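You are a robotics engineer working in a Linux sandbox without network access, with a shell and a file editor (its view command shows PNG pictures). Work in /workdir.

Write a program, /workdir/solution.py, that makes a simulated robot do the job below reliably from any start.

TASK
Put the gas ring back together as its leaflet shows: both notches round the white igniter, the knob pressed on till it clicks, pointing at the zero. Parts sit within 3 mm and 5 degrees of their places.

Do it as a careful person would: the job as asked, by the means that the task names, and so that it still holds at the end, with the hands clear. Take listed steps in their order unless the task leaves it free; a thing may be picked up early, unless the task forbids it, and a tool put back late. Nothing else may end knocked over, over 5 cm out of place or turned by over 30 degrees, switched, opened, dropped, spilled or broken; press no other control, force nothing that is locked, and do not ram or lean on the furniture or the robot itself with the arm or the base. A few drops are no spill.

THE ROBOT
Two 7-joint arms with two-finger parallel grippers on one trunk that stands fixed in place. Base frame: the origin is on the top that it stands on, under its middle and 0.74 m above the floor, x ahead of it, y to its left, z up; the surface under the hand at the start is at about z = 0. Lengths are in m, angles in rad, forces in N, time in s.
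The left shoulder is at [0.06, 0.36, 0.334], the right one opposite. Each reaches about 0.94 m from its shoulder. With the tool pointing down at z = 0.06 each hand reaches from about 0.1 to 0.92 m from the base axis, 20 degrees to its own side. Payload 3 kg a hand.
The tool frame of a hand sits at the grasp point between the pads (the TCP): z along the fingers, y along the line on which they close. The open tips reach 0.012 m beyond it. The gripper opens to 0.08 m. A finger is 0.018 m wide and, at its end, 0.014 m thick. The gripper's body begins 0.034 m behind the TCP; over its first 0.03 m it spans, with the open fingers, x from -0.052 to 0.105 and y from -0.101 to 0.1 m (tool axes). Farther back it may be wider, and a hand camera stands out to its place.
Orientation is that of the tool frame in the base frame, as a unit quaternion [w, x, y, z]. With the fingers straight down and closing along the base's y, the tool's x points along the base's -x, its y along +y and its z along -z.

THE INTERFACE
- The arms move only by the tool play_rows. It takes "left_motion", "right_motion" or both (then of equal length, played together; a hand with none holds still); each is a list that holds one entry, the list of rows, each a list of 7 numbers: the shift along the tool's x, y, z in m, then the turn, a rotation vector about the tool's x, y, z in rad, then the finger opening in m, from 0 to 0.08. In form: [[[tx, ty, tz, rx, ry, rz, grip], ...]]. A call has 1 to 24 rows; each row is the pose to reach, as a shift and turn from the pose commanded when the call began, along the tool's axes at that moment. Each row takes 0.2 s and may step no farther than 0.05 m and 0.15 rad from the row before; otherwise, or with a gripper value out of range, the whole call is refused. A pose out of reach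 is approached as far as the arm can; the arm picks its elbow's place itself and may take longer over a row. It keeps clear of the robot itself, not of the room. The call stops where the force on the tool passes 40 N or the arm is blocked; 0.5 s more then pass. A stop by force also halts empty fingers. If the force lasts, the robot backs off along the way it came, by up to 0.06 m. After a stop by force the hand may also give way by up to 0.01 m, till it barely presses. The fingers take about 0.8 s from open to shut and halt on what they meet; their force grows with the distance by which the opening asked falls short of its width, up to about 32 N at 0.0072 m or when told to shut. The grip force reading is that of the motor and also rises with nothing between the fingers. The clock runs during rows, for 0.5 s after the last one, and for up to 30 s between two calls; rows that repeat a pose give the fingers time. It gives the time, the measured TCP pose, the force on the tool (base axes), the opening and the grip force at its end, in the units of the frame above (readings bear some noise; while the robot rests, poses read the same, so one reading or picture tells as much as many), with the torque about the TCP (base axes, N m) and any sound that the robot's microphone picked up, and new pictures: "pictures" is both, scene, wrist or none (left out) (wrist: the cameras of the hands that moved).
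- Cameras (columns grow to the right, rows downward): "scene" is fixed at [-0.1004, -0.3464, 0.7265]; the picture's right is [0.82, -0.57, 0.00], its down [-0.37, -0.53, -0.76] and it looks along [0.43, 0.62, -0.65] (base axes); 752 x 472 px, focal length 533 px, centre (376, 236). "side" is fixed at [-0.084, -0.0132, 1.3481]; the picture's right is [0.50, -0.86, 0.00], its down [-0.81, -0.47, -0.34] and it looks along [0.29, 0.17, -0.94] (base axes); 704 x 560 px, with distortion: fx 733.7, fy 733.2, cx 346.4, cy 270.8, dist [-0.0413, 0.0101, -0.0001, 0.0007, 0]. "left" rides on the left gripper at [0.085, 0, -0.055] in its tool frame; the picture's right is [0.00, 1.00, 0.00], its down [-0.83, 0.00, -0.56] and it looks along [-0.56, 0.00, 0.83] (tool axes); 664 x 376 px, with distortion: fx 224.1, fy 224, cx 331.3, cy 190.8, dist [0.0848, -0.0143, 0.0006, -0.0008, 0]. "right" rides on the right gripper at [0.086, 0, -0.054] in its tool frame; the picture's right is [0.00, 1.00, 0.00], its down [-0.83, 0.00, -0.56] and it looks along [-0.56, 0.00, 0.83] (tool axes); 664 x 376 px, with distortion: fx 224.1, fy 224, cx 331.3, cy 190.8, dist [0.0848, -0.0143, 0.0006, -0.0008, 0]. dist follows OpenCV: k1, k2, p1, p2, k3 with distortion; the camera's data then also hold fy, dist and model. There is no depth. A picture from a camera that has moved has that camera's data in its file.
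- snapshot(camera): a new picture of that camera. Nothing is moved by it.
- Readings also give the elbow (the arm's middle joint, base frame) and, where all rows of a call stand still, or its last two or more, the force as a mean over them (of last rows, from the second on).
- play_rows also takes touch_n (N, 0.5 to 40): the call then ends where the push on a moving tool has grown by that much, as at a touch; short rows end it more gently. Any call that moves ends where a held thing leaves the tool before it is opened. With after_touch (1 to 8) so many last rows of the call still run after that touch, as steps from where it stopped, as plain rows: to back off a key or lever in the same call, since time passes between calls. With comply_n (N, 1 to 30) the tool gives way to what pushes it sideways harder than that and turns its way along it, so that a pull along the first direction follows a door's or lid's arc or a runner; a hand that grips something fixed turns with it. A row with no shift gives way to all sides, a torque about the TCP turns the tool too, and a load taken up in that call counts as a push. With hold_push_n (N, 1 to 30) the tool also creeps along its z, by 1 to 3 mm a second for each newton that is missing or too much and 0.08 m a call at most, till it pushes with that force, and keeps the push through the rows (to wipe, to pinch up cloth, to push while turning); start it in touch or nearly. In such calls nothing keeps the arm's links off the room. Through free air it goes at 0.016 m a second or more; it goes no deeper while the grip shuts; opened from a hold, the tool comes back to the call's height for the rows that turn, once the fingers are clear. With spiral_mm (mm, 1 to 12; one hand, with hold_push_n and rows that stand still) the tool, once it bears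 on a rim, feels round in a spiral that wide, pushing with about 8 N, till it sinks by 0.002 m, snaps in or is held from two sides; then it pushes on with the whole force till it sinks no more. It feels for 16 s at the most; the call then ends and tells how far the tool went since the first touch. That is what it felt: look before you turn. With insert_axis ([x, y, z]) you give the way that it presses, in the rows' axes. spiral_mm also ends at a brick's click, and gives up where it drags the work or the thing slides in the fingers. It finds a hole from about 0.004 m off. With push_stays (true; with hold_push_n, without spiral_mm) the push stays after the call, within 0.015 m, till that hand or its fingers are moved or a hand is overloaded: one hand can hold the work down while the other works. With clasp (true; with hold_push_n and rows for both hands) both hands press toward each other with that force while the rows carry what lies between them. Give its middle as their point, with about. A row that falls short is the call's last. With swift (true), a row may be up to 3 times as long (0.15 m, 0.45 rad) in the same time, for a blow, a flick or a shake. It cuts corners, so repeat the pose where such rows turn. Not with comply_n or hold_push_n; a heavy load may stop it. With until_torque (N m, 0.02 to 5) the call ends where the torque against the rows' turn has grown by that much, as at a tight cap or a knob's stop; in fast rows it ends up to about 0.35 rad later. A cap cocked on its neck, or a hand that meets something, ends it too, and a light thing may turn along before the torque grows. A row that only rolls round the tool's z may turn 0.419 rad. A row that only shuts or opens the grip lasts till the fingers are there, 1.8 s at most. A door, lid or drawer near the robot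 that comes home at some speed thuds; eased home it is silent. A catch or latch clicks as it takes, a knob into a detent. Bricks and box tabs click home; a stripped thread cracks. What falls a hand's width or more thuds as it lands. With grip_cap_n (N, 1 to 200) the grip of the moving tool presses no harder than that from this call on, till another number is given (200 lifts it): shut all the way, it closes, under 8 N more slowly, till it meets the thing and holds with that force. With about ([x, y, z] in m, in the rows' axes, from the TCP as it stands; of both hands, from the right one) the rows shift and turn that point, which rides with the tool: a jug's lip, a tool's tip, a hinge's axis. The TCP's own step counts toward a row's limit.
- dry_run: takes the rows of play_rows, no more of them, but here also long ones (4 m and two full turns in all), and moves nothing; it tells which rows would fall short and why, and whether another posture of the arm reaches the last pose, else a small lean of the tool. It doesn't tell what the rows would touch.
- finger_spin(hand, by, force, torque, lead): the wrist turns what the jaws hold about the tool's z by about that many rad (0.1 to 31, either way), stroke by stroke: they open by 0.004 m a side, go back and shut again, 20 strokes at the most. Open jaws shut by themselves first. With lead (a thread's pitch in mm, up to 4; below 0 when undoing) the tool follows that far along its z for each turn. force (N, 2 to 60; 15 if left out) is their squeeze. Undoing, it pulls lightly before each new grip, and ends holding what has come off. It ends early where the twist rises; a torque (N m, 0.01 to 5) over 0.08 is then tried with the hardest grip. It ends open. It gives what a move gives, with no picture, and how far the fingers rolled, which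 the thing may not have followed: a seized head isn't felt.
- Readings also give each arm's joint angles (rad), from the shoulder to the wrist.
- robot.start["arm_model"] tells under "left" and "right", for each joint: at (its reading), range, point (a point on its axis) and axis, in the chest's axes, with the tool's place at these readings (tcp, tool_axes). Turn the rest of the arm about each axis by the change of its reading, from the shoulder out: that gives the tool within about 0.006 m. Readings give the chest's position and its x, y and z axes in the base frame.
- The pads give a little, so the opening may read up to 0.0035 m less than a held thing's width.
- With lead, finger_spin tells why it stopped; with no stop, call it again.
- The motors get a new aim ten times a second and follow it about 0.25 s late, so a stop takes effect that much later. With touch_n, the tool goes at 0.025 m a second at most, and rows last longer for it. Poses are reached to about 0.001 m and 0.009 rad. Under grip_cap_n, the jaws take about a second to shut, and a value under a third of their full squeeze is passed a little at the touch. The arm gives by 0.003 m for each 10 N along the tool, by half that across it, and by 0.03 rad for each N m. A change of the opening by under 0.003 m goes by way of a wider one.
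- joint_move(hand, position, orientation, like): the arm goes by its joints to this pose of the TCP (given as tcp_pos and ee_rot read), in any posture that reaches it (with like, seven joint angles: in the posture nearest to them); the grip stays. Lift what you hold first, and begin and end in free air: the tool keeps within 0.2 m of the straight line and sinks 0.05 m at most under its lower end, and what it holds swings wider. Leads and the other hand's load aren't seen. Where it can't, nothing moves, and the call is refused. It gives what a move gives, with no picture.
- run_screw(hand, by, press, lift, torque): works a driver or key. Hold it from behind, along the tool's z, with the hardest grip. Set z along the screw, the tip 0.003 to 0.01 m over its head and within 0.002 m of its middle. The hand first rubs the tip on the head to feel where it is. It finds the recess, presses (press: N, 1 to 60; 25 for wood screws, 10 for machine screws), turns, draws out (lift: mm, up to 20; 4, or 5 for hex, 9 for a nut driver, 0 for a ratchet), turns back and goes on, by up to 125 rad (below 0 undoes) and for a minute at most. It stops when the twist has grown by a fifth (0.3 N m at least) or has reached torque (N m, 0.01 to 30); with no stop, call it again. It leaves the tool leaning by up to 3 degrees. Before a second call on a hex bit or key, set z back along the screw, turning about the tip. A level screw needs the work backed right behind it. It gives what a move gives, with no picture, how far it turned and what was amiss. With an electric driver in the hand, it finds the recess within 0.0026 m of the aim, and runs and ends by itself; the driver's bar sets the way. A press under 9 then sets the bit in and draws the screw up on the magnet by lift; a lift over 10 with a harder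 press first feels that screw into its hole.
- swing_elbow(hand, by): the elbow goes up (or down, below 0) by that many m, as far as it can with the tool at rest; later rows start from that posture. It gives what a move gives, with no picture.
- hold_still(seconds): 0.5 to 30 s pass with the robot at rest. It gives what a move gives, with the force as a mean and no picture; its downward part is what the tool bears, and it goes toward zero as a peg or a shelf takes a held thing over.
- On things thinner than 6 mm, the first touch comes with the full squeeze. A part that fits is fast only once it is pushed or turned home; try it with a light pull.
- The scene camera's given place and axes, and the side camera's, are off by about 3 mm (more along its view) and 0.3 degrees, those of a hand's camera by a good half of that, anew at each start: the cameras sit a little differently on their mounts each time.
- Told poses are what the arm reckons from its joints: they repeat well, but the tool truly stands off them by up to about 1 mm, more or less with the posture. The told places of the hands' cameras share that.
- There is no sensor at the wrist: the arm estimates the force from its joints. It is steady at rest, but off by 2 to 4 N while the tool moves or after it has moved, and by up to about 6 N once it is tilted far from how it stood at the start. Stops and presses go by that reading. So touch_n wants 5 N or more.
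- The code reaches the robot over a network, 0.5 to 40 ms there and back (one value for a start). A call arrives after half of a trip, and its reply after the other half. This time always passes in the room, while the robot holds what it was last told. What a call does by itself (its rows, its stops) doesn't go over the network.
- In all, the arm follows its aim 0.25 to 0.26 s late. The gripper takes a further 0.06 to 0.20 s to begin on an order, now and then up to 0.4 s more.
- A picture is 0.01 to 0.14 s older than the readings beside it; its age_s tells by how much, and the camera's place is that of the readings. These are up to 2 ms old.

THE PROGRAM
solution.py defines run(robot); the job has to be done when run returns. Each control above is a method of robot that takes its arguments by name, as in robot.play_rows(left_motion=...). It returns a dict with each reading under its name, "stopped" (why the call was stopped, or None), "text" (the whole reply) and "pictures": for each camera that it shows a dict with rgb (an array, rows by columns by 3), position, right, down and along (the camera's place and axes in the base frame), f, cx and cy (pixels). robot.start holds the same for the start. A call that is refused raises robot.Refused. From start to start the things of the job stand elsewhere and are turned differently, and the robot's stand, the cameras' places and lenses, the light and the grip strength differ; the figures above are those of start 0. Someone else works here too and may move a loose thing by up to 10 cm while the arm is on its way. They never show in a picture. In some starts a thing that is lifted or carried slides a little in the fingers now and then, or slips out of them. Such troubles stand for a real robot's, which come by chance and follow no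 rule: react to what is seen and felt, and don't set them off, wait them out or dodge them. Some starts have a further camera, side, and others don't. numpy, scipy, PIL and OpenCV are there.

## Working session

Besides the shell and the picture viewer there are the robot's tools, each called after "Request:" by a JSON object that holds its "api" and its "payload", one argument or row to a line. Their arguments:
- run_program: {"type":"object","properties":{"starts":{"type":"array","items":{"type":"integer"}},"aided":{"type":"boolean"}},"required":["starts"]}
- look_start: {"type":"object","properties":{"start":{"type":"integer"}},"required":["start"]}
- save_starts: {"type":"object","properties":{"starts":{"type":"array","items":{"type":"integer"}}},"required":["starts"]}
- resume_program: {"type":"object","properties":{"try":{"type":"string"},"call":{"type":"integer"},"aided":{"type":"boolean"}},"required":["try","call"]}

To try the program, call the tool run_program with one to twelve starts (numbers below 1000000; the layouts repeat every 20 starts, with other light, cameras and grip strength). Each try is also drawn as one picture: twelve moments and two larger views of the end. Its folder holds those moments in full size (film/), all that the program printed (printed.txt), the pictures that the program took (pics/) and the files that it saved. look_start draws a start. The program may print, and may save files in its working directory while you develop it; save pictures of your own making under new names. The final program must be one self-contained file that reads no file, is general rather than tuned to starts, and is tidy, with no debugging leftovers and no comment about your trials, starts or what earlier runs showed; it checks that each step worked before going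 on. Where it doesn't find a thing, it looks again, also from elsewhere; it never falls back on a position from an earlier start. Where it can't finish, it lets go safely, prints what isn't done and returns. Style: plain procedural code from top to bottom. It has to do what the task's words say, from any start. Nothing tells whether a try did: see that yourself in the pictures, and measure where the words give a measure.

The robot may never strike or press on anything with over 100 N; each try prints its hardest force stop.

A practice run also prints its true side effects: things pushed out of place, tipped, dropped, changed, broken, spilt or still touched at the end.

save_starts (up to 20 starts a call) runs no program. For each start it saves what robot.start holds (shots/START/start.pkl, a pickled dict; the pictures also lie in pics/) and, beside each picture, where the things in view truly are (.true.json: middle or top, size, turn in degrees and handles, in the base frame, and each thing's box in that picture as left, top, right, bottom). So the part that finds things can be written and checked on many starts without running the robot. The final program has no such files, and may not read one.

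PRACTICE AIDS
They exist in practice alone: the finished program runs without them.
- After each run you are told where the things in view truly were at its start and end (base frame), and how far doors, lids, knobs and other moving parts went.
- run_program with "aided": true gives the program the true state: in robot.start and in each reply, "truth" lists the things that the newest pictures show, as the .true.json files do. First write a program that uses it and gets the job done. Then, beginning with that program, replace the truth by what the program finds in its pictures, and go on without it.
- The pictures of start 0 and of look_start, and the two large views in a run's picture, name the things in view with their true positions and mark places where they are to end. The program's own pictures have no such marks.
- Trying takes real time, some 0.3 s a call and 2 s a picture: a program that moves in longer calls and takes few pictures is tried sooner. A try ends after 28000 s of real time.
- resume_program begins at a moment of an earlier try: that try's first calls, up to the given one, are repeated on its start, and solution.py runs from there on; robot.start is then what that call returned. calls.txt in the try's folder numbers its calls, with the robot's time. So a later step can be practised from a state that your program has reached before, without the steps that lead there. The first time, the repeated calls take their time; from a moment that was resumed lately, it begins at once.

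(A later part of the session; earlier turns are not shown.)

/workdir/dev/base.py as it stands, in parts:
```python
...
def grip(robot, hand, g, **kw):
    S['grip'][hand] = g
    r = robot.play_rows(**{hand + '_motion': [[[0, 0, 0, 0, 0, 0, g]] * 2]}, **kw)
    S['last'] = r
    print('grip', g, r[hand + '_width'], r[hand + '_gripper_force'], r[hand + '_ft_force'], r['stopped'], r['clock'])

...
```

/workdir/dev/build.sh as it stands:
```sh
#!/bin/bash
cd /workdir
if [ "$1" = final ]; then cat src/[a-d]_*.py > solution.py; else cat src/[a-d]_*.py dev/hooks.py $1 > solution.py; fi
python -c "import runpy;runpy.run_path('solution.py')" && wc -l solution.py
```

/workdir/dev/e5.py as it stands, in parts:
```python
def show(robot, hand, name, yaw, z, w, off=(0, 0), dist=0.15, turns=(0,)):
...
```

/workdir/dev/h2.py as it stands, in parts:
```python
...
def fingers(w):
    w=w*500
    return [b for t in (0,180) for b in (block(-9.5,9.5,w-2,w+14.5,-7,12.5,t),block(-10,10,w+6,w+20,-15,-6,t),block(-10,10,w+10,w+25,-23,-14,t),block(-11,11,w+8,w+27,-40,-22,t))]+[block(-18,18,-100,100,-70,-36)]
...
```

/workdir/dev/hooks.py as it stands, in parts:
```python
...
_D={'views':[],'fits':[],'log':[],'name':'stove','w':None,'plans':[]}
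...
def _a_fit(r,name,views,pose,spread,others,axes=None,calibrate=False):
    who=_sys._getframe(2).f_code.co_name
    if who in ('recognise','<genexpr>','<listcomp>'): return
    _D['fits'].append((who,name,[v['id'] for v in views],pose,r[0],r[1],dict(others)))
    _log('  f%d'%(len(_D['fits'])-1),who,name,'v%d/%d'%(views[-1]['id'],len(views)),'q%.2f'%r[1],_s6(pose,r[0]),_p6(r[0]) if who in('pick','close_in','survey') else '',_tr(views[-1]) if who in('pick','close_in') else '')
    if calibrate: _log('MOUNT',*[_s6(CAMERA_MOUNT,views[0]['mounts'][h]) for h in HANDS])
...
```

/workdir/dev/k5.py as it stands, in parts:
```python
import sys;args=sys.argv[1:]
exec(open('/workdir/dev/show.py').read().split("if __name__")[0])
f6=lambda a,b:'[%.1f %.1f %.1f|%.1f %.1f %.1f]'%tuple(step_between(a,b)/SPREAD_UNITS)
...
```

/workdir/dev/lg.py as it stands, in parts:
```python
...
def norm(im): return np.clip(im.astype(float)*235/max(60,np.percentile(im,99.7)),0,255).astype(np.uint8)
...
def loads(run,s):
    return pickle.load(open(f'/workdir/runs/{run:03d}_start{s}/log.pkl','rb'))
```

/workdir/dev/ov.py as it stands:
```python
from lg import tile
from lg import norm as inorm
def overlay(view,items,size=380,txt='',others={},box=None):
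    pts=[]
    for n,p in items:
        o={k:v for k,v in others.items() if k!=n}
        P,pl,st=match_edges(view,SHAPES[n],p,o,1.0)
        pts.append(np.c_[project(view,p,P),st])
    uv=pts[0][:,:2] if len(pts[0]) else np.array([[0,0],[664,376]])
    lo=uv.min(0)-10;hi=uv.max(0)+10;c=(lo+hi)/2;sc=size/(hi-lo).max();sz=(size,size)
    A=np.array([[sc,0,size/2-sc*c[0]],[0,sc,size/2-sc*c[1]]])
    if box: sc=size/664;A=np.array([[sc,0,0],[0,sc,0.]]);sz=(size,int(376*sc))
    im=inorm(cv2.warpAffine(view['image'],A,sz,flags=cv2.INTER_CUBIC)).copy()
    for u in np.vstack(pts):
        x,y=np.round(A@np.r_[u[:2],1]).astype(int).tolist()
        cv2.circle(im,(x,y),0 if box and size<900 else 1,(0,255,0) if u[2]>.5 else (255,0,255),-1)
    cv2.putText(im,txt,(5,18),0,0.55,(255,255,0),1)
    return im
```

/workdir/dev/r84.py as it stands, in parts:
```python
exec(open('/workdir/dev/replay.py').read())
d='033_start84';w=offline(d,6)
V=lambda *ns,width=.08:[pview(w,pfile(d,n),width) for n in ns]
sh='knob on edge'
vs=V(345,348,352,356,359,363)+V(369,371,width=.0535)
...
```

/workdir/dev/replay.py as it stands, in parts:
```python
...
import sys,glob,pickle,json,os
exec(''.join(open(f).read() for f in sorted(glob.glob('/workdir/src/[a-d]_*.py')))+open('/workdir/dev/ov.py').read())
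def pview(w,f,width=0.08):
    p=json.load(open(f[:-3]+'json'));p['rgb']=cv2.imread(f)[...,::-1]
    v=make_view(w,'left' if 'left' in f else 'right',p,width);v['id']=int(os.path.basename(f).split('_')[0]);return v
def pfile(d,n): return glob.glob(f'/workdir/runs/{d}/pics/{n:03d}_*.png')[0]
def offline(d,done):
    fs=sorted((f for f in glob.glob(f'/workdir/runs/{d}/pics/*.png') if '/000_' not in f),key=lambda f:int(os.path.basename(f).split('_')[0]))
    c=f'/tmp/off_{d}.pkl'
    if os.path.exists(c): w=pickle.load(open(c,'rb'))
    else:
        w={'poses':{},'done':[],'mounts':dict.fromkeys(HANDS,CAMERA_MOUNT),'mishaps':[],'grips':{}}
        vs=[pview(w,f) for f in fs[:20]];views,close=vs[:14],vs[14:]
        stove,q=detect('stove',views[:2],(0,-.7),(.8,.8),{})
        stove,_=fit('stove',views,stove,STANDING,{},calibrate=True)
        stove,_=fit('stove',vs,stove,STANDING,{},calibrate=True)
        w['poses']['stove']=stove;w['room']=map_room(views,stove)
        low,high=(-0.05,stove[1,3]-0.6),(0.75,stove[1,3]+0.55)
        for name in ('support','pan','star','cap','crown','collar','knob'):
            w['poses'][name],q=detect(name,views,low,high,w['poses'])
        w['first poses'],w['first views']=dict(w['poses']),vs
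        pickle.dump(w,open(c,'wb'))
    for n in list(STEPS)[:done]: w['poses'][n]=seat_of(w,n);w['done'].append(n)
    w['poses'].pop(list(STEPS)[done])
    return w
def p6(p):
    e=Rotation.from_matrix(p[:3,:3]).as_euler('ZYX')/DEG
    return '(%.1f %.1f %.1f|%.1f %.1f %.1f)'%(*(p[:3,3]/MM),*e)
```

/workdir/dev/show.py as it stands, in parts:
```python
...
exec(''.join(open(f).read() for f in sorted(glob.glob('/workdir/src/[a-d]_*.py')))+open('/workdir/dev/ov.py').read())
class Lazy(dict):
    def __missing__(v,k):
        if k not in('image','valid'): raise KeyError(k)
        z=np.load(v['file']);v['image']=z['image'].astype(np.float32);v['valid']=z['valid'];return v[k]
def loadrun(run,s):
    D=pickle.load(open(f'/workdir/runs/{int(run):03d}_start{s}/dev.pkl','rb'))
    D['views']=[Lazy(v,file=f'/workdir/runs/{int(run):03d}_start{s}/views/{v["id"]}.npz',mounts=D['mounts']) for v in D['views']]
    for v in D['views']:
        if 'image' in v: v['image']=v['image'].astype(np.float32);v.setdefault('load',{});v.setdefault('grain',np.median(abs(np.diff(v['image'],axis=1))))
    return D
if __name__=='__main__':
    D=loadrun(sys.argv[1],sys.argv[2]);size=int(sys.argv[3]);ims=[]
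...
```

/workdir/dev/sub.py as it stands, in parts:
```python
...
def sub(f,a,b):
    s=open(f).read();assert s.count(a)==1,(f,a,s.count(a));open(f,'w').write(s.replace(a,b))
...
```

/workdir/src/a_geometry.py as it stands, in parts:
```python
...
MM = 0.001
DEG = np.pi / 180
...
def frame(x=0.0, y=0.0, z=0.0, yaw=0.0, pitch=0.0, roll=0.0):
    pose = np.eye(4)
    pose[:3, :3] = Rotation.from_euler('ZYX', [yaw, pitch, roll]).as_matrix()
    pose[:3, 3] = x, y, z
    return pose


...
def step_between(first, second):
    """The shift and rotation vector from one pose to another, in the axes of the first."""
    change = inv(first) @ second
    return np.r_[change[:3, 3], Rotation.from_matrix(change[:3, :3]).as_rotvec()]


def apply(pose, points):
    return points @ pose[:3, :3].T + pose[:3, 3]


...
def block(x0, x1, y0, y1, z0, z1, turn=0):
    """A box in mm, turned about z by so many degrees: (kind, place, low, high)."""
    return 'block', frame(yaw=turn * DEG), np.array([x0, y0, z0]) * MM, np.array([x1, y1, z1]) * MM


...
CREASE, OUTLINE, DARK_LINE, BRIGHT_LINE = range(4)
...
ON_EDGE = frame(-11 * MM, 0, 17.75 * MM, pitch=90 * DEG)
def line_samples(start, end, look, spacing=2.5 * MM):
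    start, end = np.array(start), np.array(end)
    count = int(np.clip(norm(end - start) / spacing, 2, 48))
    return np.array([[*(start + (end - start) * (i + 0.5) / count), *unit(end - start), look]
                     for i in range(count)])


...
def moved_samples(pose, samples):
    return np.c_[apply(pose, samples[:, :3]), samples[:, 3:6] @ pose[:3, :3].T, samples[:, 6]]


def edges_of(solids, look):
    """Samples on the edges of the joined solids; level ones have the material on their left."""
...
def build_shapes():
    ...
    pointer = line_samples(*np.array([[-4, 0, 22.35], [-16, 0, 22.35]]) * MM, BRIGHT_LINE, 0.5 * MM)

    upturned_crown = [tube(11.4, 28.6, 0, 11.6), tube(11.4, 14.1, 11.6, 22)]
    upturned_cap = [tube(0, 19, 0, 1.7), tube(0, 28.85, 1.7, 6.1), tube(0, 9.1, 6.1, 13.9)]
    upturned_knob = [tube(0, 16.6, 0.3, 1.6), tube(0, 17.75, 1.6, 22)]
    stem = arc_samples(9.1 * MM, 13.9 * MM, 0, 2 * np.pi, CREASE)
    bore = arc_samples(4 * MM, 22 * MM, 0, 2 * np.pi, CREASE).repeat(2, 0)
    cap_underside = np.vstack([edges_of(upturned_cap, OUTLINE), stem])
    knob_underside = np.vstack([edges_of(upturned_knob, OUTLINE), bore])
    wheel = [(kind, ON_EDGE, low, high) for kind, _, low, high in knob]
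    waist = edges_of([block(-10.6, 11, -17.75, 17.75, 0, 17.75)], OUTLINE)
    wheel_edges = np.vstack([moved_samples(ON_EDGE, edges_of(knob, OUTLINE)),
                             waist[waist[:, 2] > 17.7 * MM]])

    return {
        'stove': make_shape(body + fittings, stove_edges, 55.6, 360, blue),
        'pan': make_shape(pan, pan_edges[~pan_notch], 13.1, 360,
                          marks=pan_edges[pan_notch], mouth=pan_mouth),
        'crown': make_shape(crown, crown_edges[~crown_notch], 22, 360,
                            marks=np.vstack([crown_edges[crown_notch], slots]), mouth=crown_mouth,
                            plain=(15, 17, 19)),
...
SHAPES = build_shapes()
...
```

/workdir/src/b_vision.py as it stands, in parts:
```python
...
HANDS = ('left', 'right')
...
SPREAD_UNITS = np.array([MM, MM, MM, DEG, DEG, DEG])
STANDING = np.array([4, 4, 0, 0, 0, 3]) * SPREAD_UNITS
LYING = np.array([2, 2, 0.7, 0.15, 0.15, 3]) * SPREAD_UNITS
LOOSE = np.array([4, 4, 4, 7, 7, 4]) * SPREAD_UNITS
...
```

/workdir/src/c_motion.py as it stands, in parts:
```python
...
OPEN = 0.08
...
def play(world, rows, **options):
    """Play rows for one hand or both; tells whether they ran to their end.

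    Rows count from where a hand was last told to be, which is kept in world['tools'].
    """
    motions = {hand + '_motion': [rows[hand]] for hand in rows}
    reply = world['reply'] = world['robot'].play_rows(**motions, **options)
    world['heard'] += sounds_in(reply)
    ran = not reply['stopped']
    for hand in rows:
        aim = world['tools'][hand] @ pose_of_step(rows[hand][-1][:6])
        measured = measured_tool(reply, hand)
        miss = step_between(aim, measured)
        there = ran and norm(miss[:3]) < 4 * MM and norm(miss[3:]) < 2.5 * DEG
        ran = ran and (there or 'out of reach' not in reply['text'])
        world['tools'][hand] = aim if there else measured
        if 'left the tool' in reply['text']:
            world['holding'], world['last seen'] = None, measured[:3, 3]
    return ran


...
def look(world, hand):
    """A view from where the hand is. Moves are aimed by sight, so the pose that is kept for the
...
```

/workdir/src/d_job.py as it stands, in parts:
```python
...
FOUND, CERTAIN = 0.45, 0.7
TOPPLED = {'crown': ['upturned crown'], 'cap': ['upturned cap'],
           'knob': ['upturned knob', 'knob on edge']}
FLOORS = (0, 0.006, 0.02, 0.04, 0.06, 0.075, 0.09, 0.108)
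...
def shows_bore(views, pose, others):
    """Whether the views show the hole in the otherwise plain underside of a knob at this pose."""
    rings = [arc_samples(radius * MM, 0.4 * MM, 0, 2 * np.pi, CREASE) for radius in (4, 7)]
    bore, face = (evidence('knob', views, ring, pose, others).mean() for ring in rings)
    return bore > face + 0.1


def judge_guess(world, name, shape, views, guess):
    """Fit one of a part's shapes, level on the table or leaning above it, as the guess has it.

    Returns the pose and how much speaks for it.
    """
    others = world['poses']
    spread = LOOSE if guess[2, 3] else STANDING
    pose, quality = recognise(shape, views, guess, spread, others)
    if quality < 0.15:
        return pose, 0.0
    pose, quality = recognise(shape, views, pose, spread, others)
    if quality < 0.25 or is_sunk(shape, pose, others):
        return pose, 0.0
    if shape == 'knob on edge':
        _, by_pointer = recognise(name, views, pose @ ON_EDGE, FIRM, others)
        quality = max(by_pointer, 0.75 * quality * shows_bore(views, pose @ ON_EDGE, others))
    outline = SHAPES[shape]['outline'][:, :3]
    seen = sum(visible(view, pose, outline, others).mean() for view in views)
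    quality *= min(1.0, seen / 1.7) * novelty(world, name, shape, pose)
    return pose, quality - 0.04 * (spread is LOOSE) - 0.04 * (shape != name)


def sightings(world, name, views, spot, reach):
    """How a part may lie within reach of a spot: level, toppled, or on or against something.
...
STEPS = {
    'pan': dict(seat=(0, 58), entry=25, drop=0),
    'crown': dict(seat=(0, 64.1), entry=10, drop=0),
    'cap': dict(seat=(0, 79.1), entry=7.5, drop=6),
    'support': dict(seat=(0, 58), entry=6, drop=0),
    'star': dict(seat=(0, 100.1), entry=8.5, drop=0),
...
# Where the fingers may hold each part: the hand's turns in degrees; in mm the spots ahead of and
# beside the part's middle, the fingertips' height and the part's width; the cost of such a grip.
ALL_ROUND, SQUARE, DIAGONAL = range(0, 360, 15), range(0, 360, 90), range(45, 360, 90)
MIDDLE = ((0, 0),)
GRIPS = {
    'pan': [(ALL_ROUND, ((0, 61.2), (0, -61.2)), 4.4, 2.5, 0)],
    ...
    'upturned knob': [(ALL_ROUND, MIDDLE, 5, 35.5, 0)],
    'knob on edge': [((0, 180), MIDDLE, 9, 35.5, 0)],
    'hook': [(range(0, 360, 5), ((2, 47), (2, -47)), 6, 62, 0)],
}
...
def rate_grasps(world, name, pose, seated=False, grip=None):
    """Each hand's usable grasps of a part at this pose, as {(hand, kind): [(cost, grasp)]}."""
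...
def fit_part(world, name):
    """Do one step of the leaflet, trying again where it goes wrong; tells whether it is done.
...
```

```bash
cd /workdir && cat > dev/kset.py <<'E'
import sys;sys.path.insert(0,'/workdir/dev')
import os;os.environ['OMP_NUM_THREADS']='1';os.environ['OPENBLAS_NUM_THREADS']='1'
exec(open('/workdir/dev/replay.py').read())
exec('class Lazy'+open('/workdir/dev/show.py').read().split('class Lazy')[1].split("if __name__")[0])
E_,U_,K_='knob on edge','upturned knob','knob'
SETS=[(23,26,(175,178),E_,.261,.2595,32.6),(23,26,(200,203),E_,.2586,.246,0),(24,50,(165,168),E_,.305,-.1605,-93),
(25,20,(148,151),E_,.241,.499,23),(25,20,(162,165,177,183),E_,.5,.557,135),(25,26,(159,162),E_,.258,.252,23),(25,26,(173,176),U_,.266,.2495,0),(25,26,(187,190),E_,.27,.252,180),
(23,20,(178,),K_,.225,.489,30),(24,41,(202,),K_,.366,-.175,-98)]
def cases():
    for run,s,ids,sh,x,y,yaw in SETS:
        D=loadrun(run,s)
        poses={k:v for k,v in D['poses'].items() if 'knob' not in k}
        w={'poses':poses,'room':D['room'],'first poses':D.get('first poses') or {},'first views':D['views'][:D.get('nfirst') or 20],'mounts':D['mounts'],'mishaps':[],'grips':{},'done':list(STEPS)[:6]}
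        for i in ids:
            vs=D['views'][i:i+3]
            for v in vs: v.setdefault('load',{});v.setdefault('grain',np.median(abs(np.diff(v['image'],axis=1))))
            yield f'{run}/{s}/{i}',w,vs,sh,frame(x,y,0,yaw*DEG)
    d='033_start84';w=offline(d,6)
    for ns in ((345,348,352),(356,359,363),(379,383,387),(391,394,398)):
        yield f'33/84/{ns[0]}',w,[pview(w,pfile(d,n)) for n in ns],E_,frame(.3568,-.1062,0,-103*DEG)
def report(floors=(0,),part=None):
    global FLOORS
    FLOORS=floors
    for i,(tag,w,vs,sh,T) in enumerate(cases()):
        if part is not None and i%2!=part: continue
        r=sightings(w,'knob',vs,T[:2,3],.07)
        ok=lambda s,p:s==sh and norm(p[:3,3]-T[:3,3])<.004 and norm(step_between(T,p)[3:])<8*DEG
        g=[(q,p) for q,s,p in r if ok(s,p)];b=[(q,s,p) for q,s,p in r if not ok(s,p)]
        print('%-10s'%tag,sh[-4:],'good %.2f (%.1fmm %.0fd)'%(g[0][0],norm(g[0][1][:3,3]-T[:3,3])/MM,norm(step_between(T,g[0][1])[3:])/DEG) if g else 'NONE','| bad %.2f %s (%.1fmm %.0fd)'%(b[0][0],b[0][1],norm(b[0][2][:3,3]-T[:3,3])/MM,norm(step_between(T,b[0][2])[3:])/DEG) if b else '','' if g and g[0][0]>max(FOUND,b[0][0] if b else 0) else '<<<<',flush=True)
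if __name__=='__main__': report(eval(sys.argv[1]),int(sys.argv[2]) if len(sys.argv)>2 else None)
E
time (python dev/kset.py "(0,)" 0 > /tmp/k0 2>&1 & python dev/kset.py "(0,)" 1 > /tmp/k1 2>&1; wait); sort /tmp/k0 /tmp/k1
```

```text
23/20/178  knob good 0.91 (0.2mm 0d)  
23/26/175  edge good 0.87 (0.3mm 0d) | bad 0.41 upturned knob (3.9mm 33d) 
23/26/178  edge good 0.87 (0.5mm 0d) | bad 0.40 upturned knob (3.4mm 33d) 
23/26/200  edge good 0.74 (0.2mm 0d) | bad 0.45 upturned knob (1.5mm 0d) 
23/26/203  edge good 0.71 (0.3mm 0d) | bad 0.44 knob on edge (0.4mm 15d) 
24/41/202  knob good 0.88 (0.9mm 1d) | bad 0.00 knob (26.4mm 105d) 
24/50/165  edge good 0.59 (0.0mm 0d) | bad 0.39 upturned knob (0.2mm 93d) 
24/50/168  edge good 0.53 (0.1mm 1d) | bad 0.38 upturned knob (4.2mm 93d) 
25/20/148  edge good 0.91 (0.4mm 0d) | bad 0.49 knob (1.4mm 173d) 
25/20/151  edge good 0.83 (0.4mm 1d) | bad 0.48 knob (2.6mm 177d) 
25/20/162  edge good 0.32 (0.9mm 1d) | bad 0.63 knob on edge (0.7mm 180d) <<<<
25/20/165  edge good 0.31 (0.9mm 0d) | bad 0.61 knob on edge (0.6mm 180d) <<<<
25/20/177  edge good 0.34 (1.1mm 1d) | bad 0.63 knob on edge (0.9mm 179d) <<<<
25/20/183  edge good 0.30 (1.3mm 0d) | bad 0.63 knob on edge (1.0mm 179d) <<<<
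25/26/159  edge good 0.28 (0.7mm 0d) | bad 0.48 knob (5.0mm 176d) <<<<
25/26/162  edge good 0.70 (0.8mm 0d) | bad 0.52 knob (5.0mm 173d) 
25/26/173  knob good 0.83 (0.0mm 0d) | bad 0.42 knob on edge (4.7mm 49d) 
25/26/176  knob good 0.78 (0.1mm 0d) | bad 0.31 knob (0.6mm 109d) 
25/26/187  edge good 0.73 (0.7mm 1d) | bad 0.47 upturned knob (0.6mm 180d) 
25/26/190  edge good 0.62 (0.6mm 0d) | bad 0.40 upturned knob (2.7mm 180d) 
33/84/345  edge good 0.55 (1.0mm 7d) | bad 0.47 upturned knob (4.5mm 103d) 
33/84/356  edge NONE | bad 0.45 upturned knob (4.8mm 103d) <<<<
33/84/379  edge NONE | bad 0.42 upturned knob (4.3mm 103d) <<<<
33/84/391  edge NONE | bad 0.43 upturned knob (4.7mm 103d) <<<<
real	2m12.489s
user	3m47.532s
sys	0m1.877s
```

```bash
cd /workdir && sed -i 's/E_,.5,.557,135)/E_,.5,.557,-45)/' dev/kset.py && cat dev/sub.py && python - <<'E'
exec(open('dev/sub.py').read())
sub(A,"""    knob_underside = np.vstack([edges_of(upturned_knob, OUTLINE), bore])
    wheel = [(kind, ON_EDGE, low, high) for kind, _, low, high in knob]
    waist = edges_of([block(-10.6, 11, -17.75, 17.75, 0, 17.75)], OUTLINE)
    wheel_edges = np.vstack([moved_samples(ON_EDGE, edges_of(knob, OUTLINE)),
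""","""    flank = line_samples([17.75 * MM, 0, 1 * MM], [17.75 * MM, 0, 21 * MM], OUTLINE)
    flanks = np.vstack([moved_samples(frame(yaw=a * DEG), flank) for a in range(0, 360, 12)])
    knob_underside = np.vstack([edges_of(upturned_knob, OUTLINE), flanks, bore])
    wheel = [(kind, ON_EDGE, low, high) for kind, _, low, high in knob]
    waist = edges_of([block(-10.6, 11, -17.75, 17.75, 0, 17.75)], OUTLINE)
    wheel_edges = np.vstack([moved_samples(ON_EDGE, np.vstack([edges_of(knob, OUTLINE), flanks])),
""")
sub(B,"""LYING = np""","""ROLLED = np.array([4, 4, 0, 0, 0, 10]) * SPREAD_UNITS
LYING = np""")
sub(D,"""    spread = LOOSE if guess[2, 3] else STANDING
""","""    spread = LOOSE if guess[2, 3] else ROLLED if shape == 'knob on edge' else STANDING
""")
sub(D,"""    outline = SHAPES[shape]['outline'][:, :3]
    seen =""","""    if shape == 'upturned knob':
        quality *= shows_bore(views, pose @ frame(z=22.4 * MM, pitch=np.pi), others)
    outline = SHAPES[shape]['outline'][:, :3]
    seen =""")
E
cat > dev/krun.sh <<'E'
cd /workdir; python dev/kset.py "$1" 0 > /tmp/k0 2>&1 & python dev/kset.py "$1" 1 > /tmp/k1 2>&1; wait; sort /tmp/k0 /tmp/k1
E
time bash dev/krun.sh "(0,)"
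```

```text
A,B,C,D=['/workdir/src/'+n for n in('a_geometry.py','b_vision.py','c_motion.py','d_job.py')];H='/workdir/dev/hooks.py'
def sub(f,a,b):
    s=open(f).read();assert s.count(a)==1,(f,a,s.count(a));open(f,'w').write(s.replace(a,b))
def func(f,name,text):
    import re
    s=open(f).read();m=re.search(r'^def '+name+r'\(.*?(?=^\n\n\S|\Z)',s,re.S|re.M);assert m,name
    open(f,'w').write(s[:m.start()]+(text.strip('\n')+'\n' if text else '')+s[m.end()+(0 if text else 2):])
23/20/178  knob good 0.91 (0.2mm 0d)  
23/26/175  edge good 0.87 (0.2mm 0d) | bad 0.33 knob on edge (0.3mm 180d) 
23/26/178  edge good 0.87 (0.5mm 0d) | bad 0.35 knob on edge (0.5mm 180d) 
23/26/200  edge good 0.74 (0.2mm 1d) | bad 0.28 knob on edge (0.8mm 179d) 
23/26/203  edge good 0.71 (0.2mm 0d) | bad 0.29 knob on edge (0.7mm 179d) 
24/41/202  knob good 0.88 (0.9mm 1d) | bad 0.00 knob (26.4mm 105d) 
24/50/165  edge good 0.60 (0.2mm 1d) | bad 0.23 knob on edge (6.7mm 4d) 
24/50/168  edge good 0.52 (0.3mm 0d) | bad 0.35 upturned knob (19.9mm 94d) 
25/20/148  edge good 0.91 (0.4mm 0d) | bad 0.49 knob (1.4mm 173d) 
25/20/151  edge good 0.83 (0.4mm 0d) | bad 0.48 knob (2.6mm 177d) 
25/20/162  edge good 0.63 (0.7mm 0d) | bad 0.33 knob on edge (0.9mm 179d) 
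25/20/165  edge good 0.62 (0.6mm 0d) | bad 0.47 knob on edge (0.3mm 107d) 
25/20/177  edge good 0.63 (0.9mm 1d) | bad 0.34 knob on edge (1.1mm 179d) 
25/20/183  edge good 0.64 (0.9mm 1d) | bad 0.30 knob on edge (1.2mm 179d) 
25/26/159  edge good 0.28 (0.7mm 0d) | bad 0.48 knob (5.0mm 176d) <<<<
25/26/162  edge good 0.70 (0.8mm 1d) | bad 0.52 knob (5.0mm 173d) 
25/26/173  knob good 0.82 (0.1mm 2d) | bad 0.40 knob on edge (4.8mm 49d) 
25/26/176  knob good 0.75 (0.1mm 1d) | bad 0.31 knob (0.6mm 109d) 
25/26/187  edge good 0.73 (0.8mm 1d) | bad 0.27 knob on edge (1.1mm 178d) 
25/26/190  edge good 0.62 (0.6mm 1d) | bad 0.25 knob on edge (0.5mm 180d) 
33/84/345  edge good 0.56 (0.9mm 7d) | bad 0.25 knob on edge (1.0mm 174d) 
33/84/356  edge good 0.48 (1.4mm 7d) | bad 0.48 knob on edge (3.7mm 15d) 
33/84/379  edge good 0.56 (0.8mm 2d) | bad 0.23 knob on edge (1.3mm 177d) 
33/84/391  edge good 0.51 (0.7mm 2d) | bad 0.21 knob on edge (1.2mm 172d) 
real	2m11.554s
user	3m50.175s
sys	0m1.178s
```

```bash
cd /workdir && cat > dev/r84.py <<'E'
exec(open('/workdir/dev/replay.py').read())
d='033_start84';w=offline(d,6);sh='knob on edge'
print(p6(w['poses']['stove']))
wall=w['poses']['stove'][1,3]-.099
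for yaw in (-103,-90,-110,-120,-135,-150,-165,180,150,120,103,90):
    p=frame(.357,0,0,yaw*DEG);p[1,3]=wall-apply(p,SHAPES[sh]['edges'][:,:3])[:,1].max()-.0005
    w['poses'][sh]=p
    r=rate_grasps(w,sh,p)
    b=sorted((c,k) for k,v in r.items() for c,g in v)
    print(yaw,p6(p),len(b),[(round(c,1),k) for c,k in b[:3]])
E
time python dev/r84.py
```

```text
(361.5 10.3 0.0|-90.0 0.0 0.0)
-103 (357.0 -103.5 0.0|-103.0 0.0 0.0) 0 []
-90 (357.0 -99.8 0.0|-90.0 0.0 0.0) 5 [(np.float64(16.2), ('left', (36, (0, 0), 9, 0))), (np.float64(16.5), ('left', (43, (0, 0), 9, 0))), (np.float64(16.8), ('right', (-26, (0, 0), 9, 180)))]
-110 (357.0 -105.2 0.0|-110.0 0.0 0.0) 0 []
-120 (357.0 -107.2 0.0|-120.0 0.0 0.0) 0 []
-135 (357.0 -109.2 0.0|-135.0 0.0 0.0) 0 []
-150 (357.0 -109.9 0.0|-150.0 0.0 0.0) 0 []
-165 (357.0 -109.1 0.0|-165.0 0.0 0.0) 0 []
180 (357.0 -106.9 0.0|180.0 0.0 0.0) 0 []
150 (357.0 -109.4 0.0|150.0 0.0 0.0) 0 []
120 (357.0 -107.0 0.0|120.0 0.0 0.0) 0 []
103 (357.0 -103.6 0.0|103.0 0.0 0.0) 0 []
90 (357.0 -100.2 0.0|90.0 0.0 0.0) 5 [(np.float64(16.2), ('left', (36, (0, 0), 9, 180))), (np.float64(16.5), ('left', (43, (0, 0), 9, 180))), (np.float64(16.8), ('right', (-26, (0, 0), 9, 0)))]
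real	0m2.192s
user	0m1.845s
sys	0m0.250s
```

```bash
cd /workdir && python - <<'E'
exec(open('dev/sub.py').read())
sub(D,"""    'knob on edge': [((0, 180), MIDDLE, 9, 35.5, 0)],
""","""    'knob on edge': [((0, 180), MIDDLE, 9, 35.5, 0), ((0, 180), ((4, 0), (-4, 0)), 9, 35.5, 4),
                     ((90, 270), MIDDLE, 9, 22, 4), (ASKEW, MIDDLE, 9, 42, 30)],
""")
sub(D,"""MIDDLE = ((0, 0),)
""","""ASKEW = [turn for turn in ALL_ROUND if turn not in SQUARE]
MIDDLE = ((0, 0),)
""")
sub(D,"""beside the part's middle, the fingertips' height and the part's width; the cost of such a grip.
""","""beside the part's middle, the fingertips' height and the part's width; the cost of such a grip.
# A grip askew serves to turn a knob that has rolled against something square to the fingers.
""")
E
time python dev/r84.py | sed 's/np.float64//g'; cat dev/p_drop.py
```

```text
(361.5 10.3 0.0|-90.0 0.0 0.0)
-103 (357.0 -103.5 0.0|-103.0 0.0 0.0) 5 [((21.5), ('left', (43, (0, 0), 9, 15))), ((23.9), ('right', (43, (0, 0), 9, 15))), ((31.2), ('left', (36, (0, 0), 9, 15)))]
-90 (357.0 -99.8 0.0|-90.0 0.0 0.0) 10 [((8.2), ('left', (36, (4, 0), 9, 0))), ((8.5), ('left', (43, (4, 0), 9, 0))), ((8.8), ('right', (-26, (-4, 0), 9, 180)))]
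-110 (357.0 -105.2 0.0|-110.0 0.0 0.0) 3 [((31.2), ('left', (36, (0, 0), 9, 15))), ((31.5), ('left', (43, (0, 0), 9, 15))), ((31.9), ('right', (-26, (0, 0), 9, 195)))]
-120 (357.0 -107.2 0.0|-120.0 0.0 0.0) 6 [((18.5), ('left', (43, (0, 0), 9, 30))), ((18.8), ('right', (-26, (0, 0), 9, 210))), ((21.2), ('left', (36, (0, 0), 9, 30)))]
-135 (357.0 -109.2 0.0|-135.0 0.0 0.0) 6 [((18.5), ('left', (43, (0, 0), 9, 45))), ((18.8), ('right', (-26, (0, 0), 9, 225))), ((21.2), ('left', (36, (0, 0), 9, 45)))]
-150 (357.0 -109.9 0.0|-150.0 0.0 0.0) 6 [((18.5), ('left', (43, (0, 0), 9, 60))), ((18.8), ('right', (-26, (0, 0), 9, 240))), ((21.2), ('left', (36, (0, 0), 9, 60)))]
-165 (357.0 -109.1 0.0|-165.0 0.0 0.0) 14 [((18.2), ('left', (36, (0, 0), 9, 90))), ((18.2), ('right', (-20, (0, 0), 9, 270))), ((18.5), ('left', (43, (0, 0), 9, 75)))]
180 (357.0 -106.9 0.0|180.0 0.0 0.0) 6 [((5.5), ('left', (43, (0, 0), 9, 90))), ((8.2), ('left', (36, (0, 0), 9, 90))), ((8.5), ('right', (43, (0, 0), 9, 90)))]
150 (357.0 -109.4 0.0|150.0 0.0 0.0) 6 [((18.5), ('left', (43, (0, 0), 9, 120))), ((18.8), ('right', (-26, (0, 0), 9, 300))), ((21.2), ('left', (36, (0, 0), 9, 120)))]
120 (357.0 -107.0 0.0|120.0 0.0 0.0) 6 [((18.5), ('left', (43, (0, 0), 9, 150))), ((21.2), ('left', (36, (0, 0), 9, 150))), ((21.5), ('right', (43, (0, 0), 9, 150)))]
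103 (357.0 -103.6 0.0|103.0 0.0 0.0) 6 [((21.2), ('left', (36, (0, 0), 9, 165))), ((21.5), ('left', (43, (0, 0), 9, 165))), ((25.2), ('right', (43, (0, 0), 9, 165)))]
90 (357.0 -100.2 0.0|90.0 0.0 0.0) 10 [((8.2), ('left', (36, (4, 0), 9, 180))), ((8.5), ('left', (43, (4, 0), 9, 180))), ((8.8), ('right', (-26, (-4, 0), 9, 0)))]

# ---- probe: drop each part once on its way
_carry=carry;_dropped=set()
def carry(world,plan,pose):
    if plan['name'] in _dropped or plan['aim']!='seat': return _carry(world,plan,pose)
    rng=_D.setdefault('rng',np.random.default_rng(int(abs(world['robot'].start['pictures']['left']['f'])*1000)+SEED))
    _dropped.add(plan['name'])
    if rng.random()>CHANCE: return _carry(world,plan,pose)
    hand,held=plan['hand'],plan['held']
    path=next(loaded_routes(world,plan,held,world['tools'][hand],pose@inv(held)))
    f=rng.uniform(0.35,1.0);part=path[:int(f*len(path))+1]
    follow(world,hand,part,0.03)
    _log('PROBEDROP',_p6(inv(world['poses']['stove'])@world['tools'][hand]@held).split('|')[0]+')')
    set_fingers(world,hand,OPEN);world['holding'],world['last seen']=False,world['tools'][hand][:3,3]
    rise(world,hand,0.04)
    return False
SEED,CHANCE=0,0.75
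real	0m3.003s
user	0m2.447s
sys	0m0.215s
```

```bash
cd /workdir && python - <<'E'
exec(open('dev/sub.py').read())
sub(C,"""        if 'left the tool' in reply['text']:
""","""        if 'left the tool' in reply['text']:
            print(f'A part has slipped out of the {hand} hand.')
""")
E
cat > dev/mkresume.py <<'E'
# mkresume.py RUNDIR NDONE -> dev/p_resume.py
exec(open('/workdir/dev/replay.py').read())
import zlib,base64
d,n=sys.argv[1],int(sys.argv[2]);w=offline(d,n)
S={k:w[k] for k in('poses','first poses','done')};S['mounts']=dict(w['mounts']);S['room']=(w['room'][0],np.float32(w['room'][1]))
open('/workdir/dev/p_resume.py','w').write(f'''
import zlib,base64
def assemble(world):
    S=_pk.loads(zlib.decompress(base64.b64decode({base64.b64encode(zlib.compress(pickle.dumps(S)))!r})))
    world.update(S);_D['w']=world
    for h in HANDS: world['openings'][h]=OPEN
    world['first views']=[look(world,h) for h in HANDS]
    globals()['novelty']=lambda *a:1.0
    low=min(HANDS,key=lambda h:world['tools'][h][2,3]);seen=world['tools'][low][:3,3];_s=search
    def first(w,name):
        globals()['search']=_s;w['last seen']=seen;return _s(w,name)
    globals()['search']=first
    for name in list(STEPS)[{n}:]:
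        if not fit_part(world,name): break
        world['done'].append(name)
''')
E
python dev/mkresume.py 033_start84 6 && dev/build.sh dev/p_resume.py
```

```text
1889 solution.py
```

Request:
{"api": "resume_program", "payload": {
  "try": "033_start84",
  "call": 302,
  "aided": true
}}

```text
start 84: the program ran to its end; ended at 935 s after 172 calls; force stops 0; side effects: none; picture: runs/034_start84/film.png
truly, at the start (base frame, m): drip pan middle [0.226, -0.191, 0.007], turned 22.0 degrees; burner crown middle [0.455, 0.305, 0.011], turned -117.0 degrees; burner cap middle [0.479, 0.21, 0.007], turned 9.0 degrees; pan support middle [0.251, 0.244, 0.025], turned 46.0 degrees; coffee pot star middle [0.397, -0.174, 0.006], turned 133.0 degrees; knob collar middle [0.487, -0.356, 0.004], turned 19.0 degrees; gas knob middle [0.557, -0.365, 0.011], turned 110.0 degrees; gas ring leaflet middle [0.626, -0.035, 0.133], turned -91.0 degrees; tall peg middle [0.414, -0.437, 0.062], turned 90.0 degrees; tall peg middle [0.37, -0.393, 0.062], turned 90.0 degrees; short peg middle [0.414, -0.393, 0.041], turned 90.0 degrees; short peg middle [0.37, -0.437, 0.041], turned 90.0 degrees; short peg middle [0.326, -0.393, 0.041], turned 90.0 degrees; short peg middle [0.326, -0.437, 0.041], turned 90.0 degrees; tall peg middle [0.282, -0.393, 0.062], turned 90.0 degrees; tall peg middle [0.282, -0.437, 0.062], turned 90.0 degrees
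truly, at the end (base frame, m): drip pan middle [0.362, 0.01, 0.065], turned -90.0 degrees; burner crown middle [0.362, 0.01, 0.075], turned -90.0 degrees; burner cap middle [0.362, 0.01, 0.086], turned -25.0 degrees; pan support middle [0.362, 0.01, 0.083], turned 90.0 degrees; coffee pot star middle [0.363, 0.01, 0.106], turned 179.0 degrees; knob collar middle [0.242, 0.011, 0.062], turned 10.0 degrees; gas knob middle [0.243, 0.01, 0.078], turned -89.0 degrees; tall peg middle [0.414, -0.437, 0.062], turned 90.0 degrees; tall peg middle [0.37, -0.393, 0.062], turned 90.0 degrees; short peg middle [0.414, -0.393, 0.041], turned 90.0 degrees; short peg middle [0.37, -0.437, 0.041], turned 90.0 degrees; short peg middle [0.326, -0.437, 0.041], turned 90.0 degrees; tall peg middle [0.282, -0.437, 0.062], turned 90.0 degrees; short peg middle [0.326, -0.393, 0.041], turned 90.0 degrees; tall peg middle [0.282, -0.393, 0.062], turned 90.0 degrees; toy pail middle [0.436, 0.4, 0.017], turned 120.0 degrees
The gas ring is back together.
```

```bash
cd /workdir && grep -vE "sight_stove|sight_load|watch" runs/034_start84/log.txt | cut -c1-200 | head -70
```

```text
  448   f0 best_lean knob v4/3 q0.43 [0.84 -1.57 -3.62|2.54 -0.67 4.63]  
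  448   f1 best_lean knob v4/3 q0.40 [4.44 -2.56 2.30|1.69 -0.18 3.96]  
  448   f2 best_lean knob v4/3 q0.37 [1.33 0.30 -0.37|-0.37 3.98 -0.12]  
  448   f3 best_lean knob v4/3 q0.41 [0.60 4.17 -2.90|-0.80 0.17 -0.08]  
  448   f4 best_lean knob v4/3 q0.39 [-2.17 -0.07 0.55|0.15 2.37 -5.86]  
  448   f5 best_lean knob v4/3 q0.36 [-3.71 -1.46 -1.32|-0.49 1.11 -9.27]  
  448   f6 best_lean knob v4/3 q0.43 [-3.91 -8.09 0.26|0.78 -0.04 15.41]  
  448   f7 best_lean knob v4/3 q0.36 [0.65 -8.76 0.79|0.46 -3.47 14.38]  
  448   f8 best_lean knob v4/3 q0.46 [2.63 -6.51 2.43|7.49 -1.07 8.09]  
  448   f9 best_lean knob v4/3 q0.19 [0.15 0.22 -1.40|3.35 0.71 15.22]  
  448   f10 best_lean knob v4/3 q0.15 [3.52 -1.00 -4.39|3.10 -4.63 -4.32]  
  448   f11 best_lean knob v4/3 q0.13 [2.02 3.31 -4.41|0.14 2.02 0.35]  
  448   f12 best_lean knob v4/3 q0.28 [3.33 -6.40 -8.18|-4.74 -5.83 2.78]  
  448   f13 best_lean knob v4/3 q0.14 [-2.09 4.03 -0.62|-1.49 0.30 -7.76]  
  448   f14 best_lean knob v4/3 q0.20 [1.68 2.14 -1.82|-1.33 1.31 0.05]  
  448   f15 best_lean knob v4/3 q0.23 [-1.29 -1.48 2.18|2.12 4.14 1.82]  
  448   f16 best_lean knob v4/3 q0.28 [4.31 1.07 8.18|9.02 5.47 -9.72]  
  448   f17 best_lean knob v4/3 q0.23 [8.22 -2.48 3.97|3.14 6.24 10.80]  
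  448   f18 best_lean knob v4/3 q0.22 [-1.98 1.87 0.54|0.29 1.04 0.03]  
  448   f19 best_lean knob v4/3 q0.20 [1.81 3.37 2.57|-2.66 1.03 -1.50]  
  448   f20 best_lean knob v4/3 q0.18 [1.67 3.72 3.35|-5.45 -0.48 -0.13]  
  448   f21 best_lean knob v4/3 q0.21 [-2.44 1.67 2.27|2.61 -2.36 0.01]  
  448   f22 best_lean knob v4/3 q0.18 [-5.07 5.35 3.46|-1.47 -1.28 0.03]  
  448   f23 best_lean knob v4/3 q0.22 [-5.53 3.65 2.73|3.88 2.55 -0.10]  
  448   f24 best_lean knob v4/3 q0.23 [-3.43 -0.53 4.15|3.47 4.12 -0.30]  
  448   f25 best_lean knob v4/3 q0.50 [-1.33 -0.86 8.34|12.61 0.78 -0.12]  
  448   f26 best_lean knob v4/3 q0.18 [0.39 -0.24 2.03|-1.43 -1.72 -0.09]  
  448   f27 best_lean knob v4/3 q0.32 [-1.34 2.77 -3.29|-2.14 -0.77 5.76]  
  448   f28 best_lean knob v4/3 q0.38 [2.52 3.21 -13.44|1.08 0.70 3.84]  
  448   f29 best_lean knob v4/3 q0.35 [-2.69 2.10 -3.82|0.73 2.56 3.24]  
  448   f30 best_lean knob v4/3 q0.32 [1.50 0.56 2.17|0.07 -5.43 0.93]  
  448   f31 best_lean knob v4/3 q0.31 [-2.98 -1.11 2.65|-1.15 2.04 7.29]  
  448   f32 best_lean knob v4/3 q0.27 [-0.32 3.65 4.52|-1.22 2.65 5.66]  
  448   f33 best_lean knob v4/3 q0.27 [0.04 1.48 2.01|1.66 1.93 9.94]  
  448   f34 best_lean knob v4/3 q0.34 [-4.59 3.62 -2.88|0.05 -3.31 7.89]  
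  448   f35 best_lean knob v4/3 q0.33 [-1.14 2.68 -6.58|-3.42 1.54 -9.20]  
  448   f36 best_lean knob v4/3 q0.34 [1.00 8.94 5.91|1.83 0.34 12.46]  
  448   f37 best_lean knob v4/3 q0.28 [4.70 -1.29 -1.71|-8.20 -2.53 -13.97]  
  448   f38 best_lean knob v4/3 q0.39 [1.08 -0.66 4.15|-15.66 -3.99 -14.04]  
  448   f39 best_lean knob v4/3 q0.37 [-0.28 5.60 6.40|-3.79 3.49 -15.00]  
  448   f40 best_lean knob v4/3 q0.23 [0.23 4.88 5.73|-8.06 8.99 -15.44]  
  448   f41 best_lean knob v4/3 q0.31 [2.57 9.28 5.61|-1.94 -6.42 -14.98]  
  448   f42 best_lean knob v4/3 q0.33 [-2.77 1.43 2.00|3.63 4.45 -9.50]  
  448   f43 best_lean knob v4/3 q0.42 [2.26 7.67 3.03|-6.51 -2.90 9.02]  
  448   f44 best_lean knob v4/3 q0.32 [1.20 -0.73 0.48|-1.45 5.19 -14.95]  
  448   f45 best_lean knob v4/3 q0.37 [-0.63 -0.18 -2.16|0.30 0.38 -0.20]  
  448   f46 best_lean knob v4/3 q0.15 [0.40 -0.78 -0.94|0.22 0.23 -0.05]  
  448   f47 best_lean knob v4/3 q0.35 [-0.17 1.85 1.23|-2.11 -1.95 0.15]  
  448   f48 best_lean knob v4/3 q0.00 [0.44 -0.19 -0.02|0.11 -0.06 0.06]  
  448   f49 best_lean knob v4/3 q0.00 [-0.01 -0.00 0.02|-0.00 -0.00 0.00]  
  448   f50 best_lean knob v4/3 q0.60 [-0.58 -1.10 -3.20|0.10 0.13 -0.28]  
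  448   f51 best_lean knob v4/3 q0.35 [-0.80 -3.84 -1.20|3.89 -0.38 -0.02]  
  448   f52 best_lean knob v4/3 q0.25 [-0.88 -4.15 -1.04|4.38 -0.61 -0.06]  
  448   f53 best_lean knob v4/3 q0.16 [1.08 -3.81 -0.40|4.39 0.06 0.49]  
  448   f54 best_lean knob v4/3 q0.49 [-1.96 -2.11 -1.91|-1.33 -2.75 -0.23]  
  448   f55 best_lean knob v4/3 q0.62 [3.71 -2.27 -0.55|-0.65 2.81 -0.05]  
  448   f56 best_lean knob v4/3 q0.28 [0.13 -0.03 0.12|-4.43 -1.84 1.38]  
  448   f57 best_lean knob v4/3 q0.21 [0.68 2.14 0.05|-2.37 3.13 8.23]  
  448   f58 best_lean knob v4/3 q0.40 [-0.10 0.03 0.34|-2.32 0.05 0.18]  
  448   f59 best_lean knob v4/3 q0.53 [-3.20 -1.58 -1.92|0.42 -2.09 -0.01]  
  448   f60 best_lean knob v4/3 q0.24 [0.24 3.23 -0.26|-4.58 -2.05 -3.49]  
  448   f61 best_lean knob v4/3 q0.21 [-0.15 -3.88 -1.89|3.85 0.94 -0.05]  
  448   f62 best_lean knob v4/3 q0.26 [1.02 -4.13 -3.12|1.83 0.81 -0.02]  
  448   f63 best_lean knob v4/3 q0.22 [0.76 2.26 8.58|0.16 3.24 -5.15]  
  448   f64 best_lean knob v4/3 q0.21 [0.93 -2.80 -2.76|-3.23 -0.05 10.00]  
  448   f65 best_lean knob v4/3 q0.27 [2.67 1.32 -3.65|-8.39 0.26 15.07]  
  448   f66 best_lean knob v4/3 q0.23 [-1.96 2.26 5.80|-2.96 -3.80 14.94]  
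  448   f67 best_lean knob v4/3 q0.21 [2.42 3.54 5.08|-4.49 -0.61 10.63]  
  448   f68 best_lean knob v4/3 q0.23 [1.01 5.05 2.09|-4.21 2.39 13.96]  
  448   f69 best_lean knob v4/3 q0.22 [0.88 3.56 -1.13|-4.75 0.88 4.80]  
```

```bash
cd /workdir && sed -i "s/if who in ('recognise','<genexpr>','<listcomp>'): return/if who in ('recognise','<genexpr>','<listcomp>','best_lean'): return/" dev/hooks.py; grep -E "sightings|SEARCH|PLAN|PICK|LAID|LETGO| pick |END" runs/034_start84/log.txt | cut -c1-190 | head -40
```

```text
  448   f135 sightings knob_on_edge v2 q0.61 (357.1 -105.1 0.0|-96.9 0.0 0.0) T([0.357, -0.107] y176.0 t85 z-0.009) knob:0.46 knob:0.43
  492   f280 sightings knob_on_edge v5 q0.53 (357.4 -108.6 -0.1|-98.8 -11.5 2.6) T([0.357, -0.107] y176.0 t85 z-0.009) knob:0.41 knob:0.39
  492 SEARCH knob on edge (357.4 -108.6 -0.1|-98.8 -11.5 2.6) T([0.357, -0.107] y176.0 t85 z-0.009)
  492 PLAN knob on edge None
  537   f416 sightings knob_on_edge v8 q0.58 (356.6 -108.5 -0.2|-99.3 -11.1 0.7) T([0.357, -0.107] y176.0 t85 z-0.009) knob:0.39 knob:0.30
  582   f561 sightings knob_on_edge v11 q0.53 (356.8 -106.7 0.0|-100.8 0.0 0.0) T([0.357, -0.107] y176.0 t85 z-0.009) knob:0.39 knob:0.39
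  582 SEARCH knob on edge (356.8 -106.7 0.0|-100.8 0.0 0.0) T([0.357, -0.107] y176.0 t85 z-0.009)
  582 PLAN knob_on_edge right call 44 pitch 36 r0.334 tw2 yaw79 -> r0.453 tw-97 yaw-40 cost 12.5 (396.5 -174.0 8.8|140.0 -56.0 0.0) w36 J0.9,-0.3,-0.1,2.8,0.0,0.7,0.8 table
  625 PICK knob_on_edge None 0.0529 0.0
  652   f703 sightings knob v17 q0.41 (352.9 -101.1 9.4|11.5 20.9 30.0) T([0.357, -0.107] y176.0 t85 z-0.009) knob:0.38
  698   f857 sightings knob_on_edge v20 q0.68 (355.7 -107.5 -0.1|-98.9 -5.9 -3.3) T([0.357, -0.107] y176.0 t85 z-0.009) knob:0.38 knob:0.37 knob:0.31
  698 SEARCH knob on edge (355.7 -107.5 -0.1|-98.9 -5.9 -3.3) T([0.357, -0.107] y176.0 t85 z-0.009)
  740 PLAN knob_on_edge left call 80 pitch -13 r0.663 tw8 yaw-102 -> r0.628 tw-105 yaw140 cost 13.2 (227.1 -190.2 8.8|140.0 -56.0 0.0) w36 J-0.2,-0.4,-0.5,2.4,-0.2,1.1,-0.6 table
  765   f864 pick knob on edge v26/1 q0.55 [-0.08 0.43 0.04|-0.13 0.03 -0.15] (356.5 -108.1 -0.5|-100.4 -6.0 -3.3) T([0.358, -0.107] y176.0 t85 z-0.009)
  766 PICK knob_on_edge [-0.31 -0.11 0.04|0.04 -0.22 -0.03] 0.0353 9.2
  784 LAID True
  853   f869 sightings knob v31 q0.93 (237.8 -199.9 0.0|97.1 0.0 0.0) T([0.238, -0.2] y97.0 t0 z0.0) 
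  853 SEARCH knob (237.8 -199.9 0.0|97.1 0.0 0.0) T([0.238, -0.2] y97.0 t0 z0.0)
  868 PLAN knob left call 134 pitch 0 r0.588 tw-25 yaw-143 -> r0.395 tw137 yaw30 cost 1.8 (242.5 10.3 66.4|-90.0 0.0 0.0) w36 J-0.6,-0.6,0.4,2.6,0.2,1.1,-1.0 seat
  890   f876 pick knob v37/1 q0.74 [-0.64 -0.17 -0.03|-0.05 -0.00 0.16] (238.4 -200.7 -0.0|97.5 0.0 -0.1) T([0.238, -0.201] y97.0 t0 z0.0)
  891 PICK knob [0.31 -0.45 -0.18|0.00 -0.24 0.43] 0.0355 6.4
  919 LETGO knob True (-0.1 0.2 -0.1|0.7 0.0 -0.0)
  935 END cpu 383 rss 177
```

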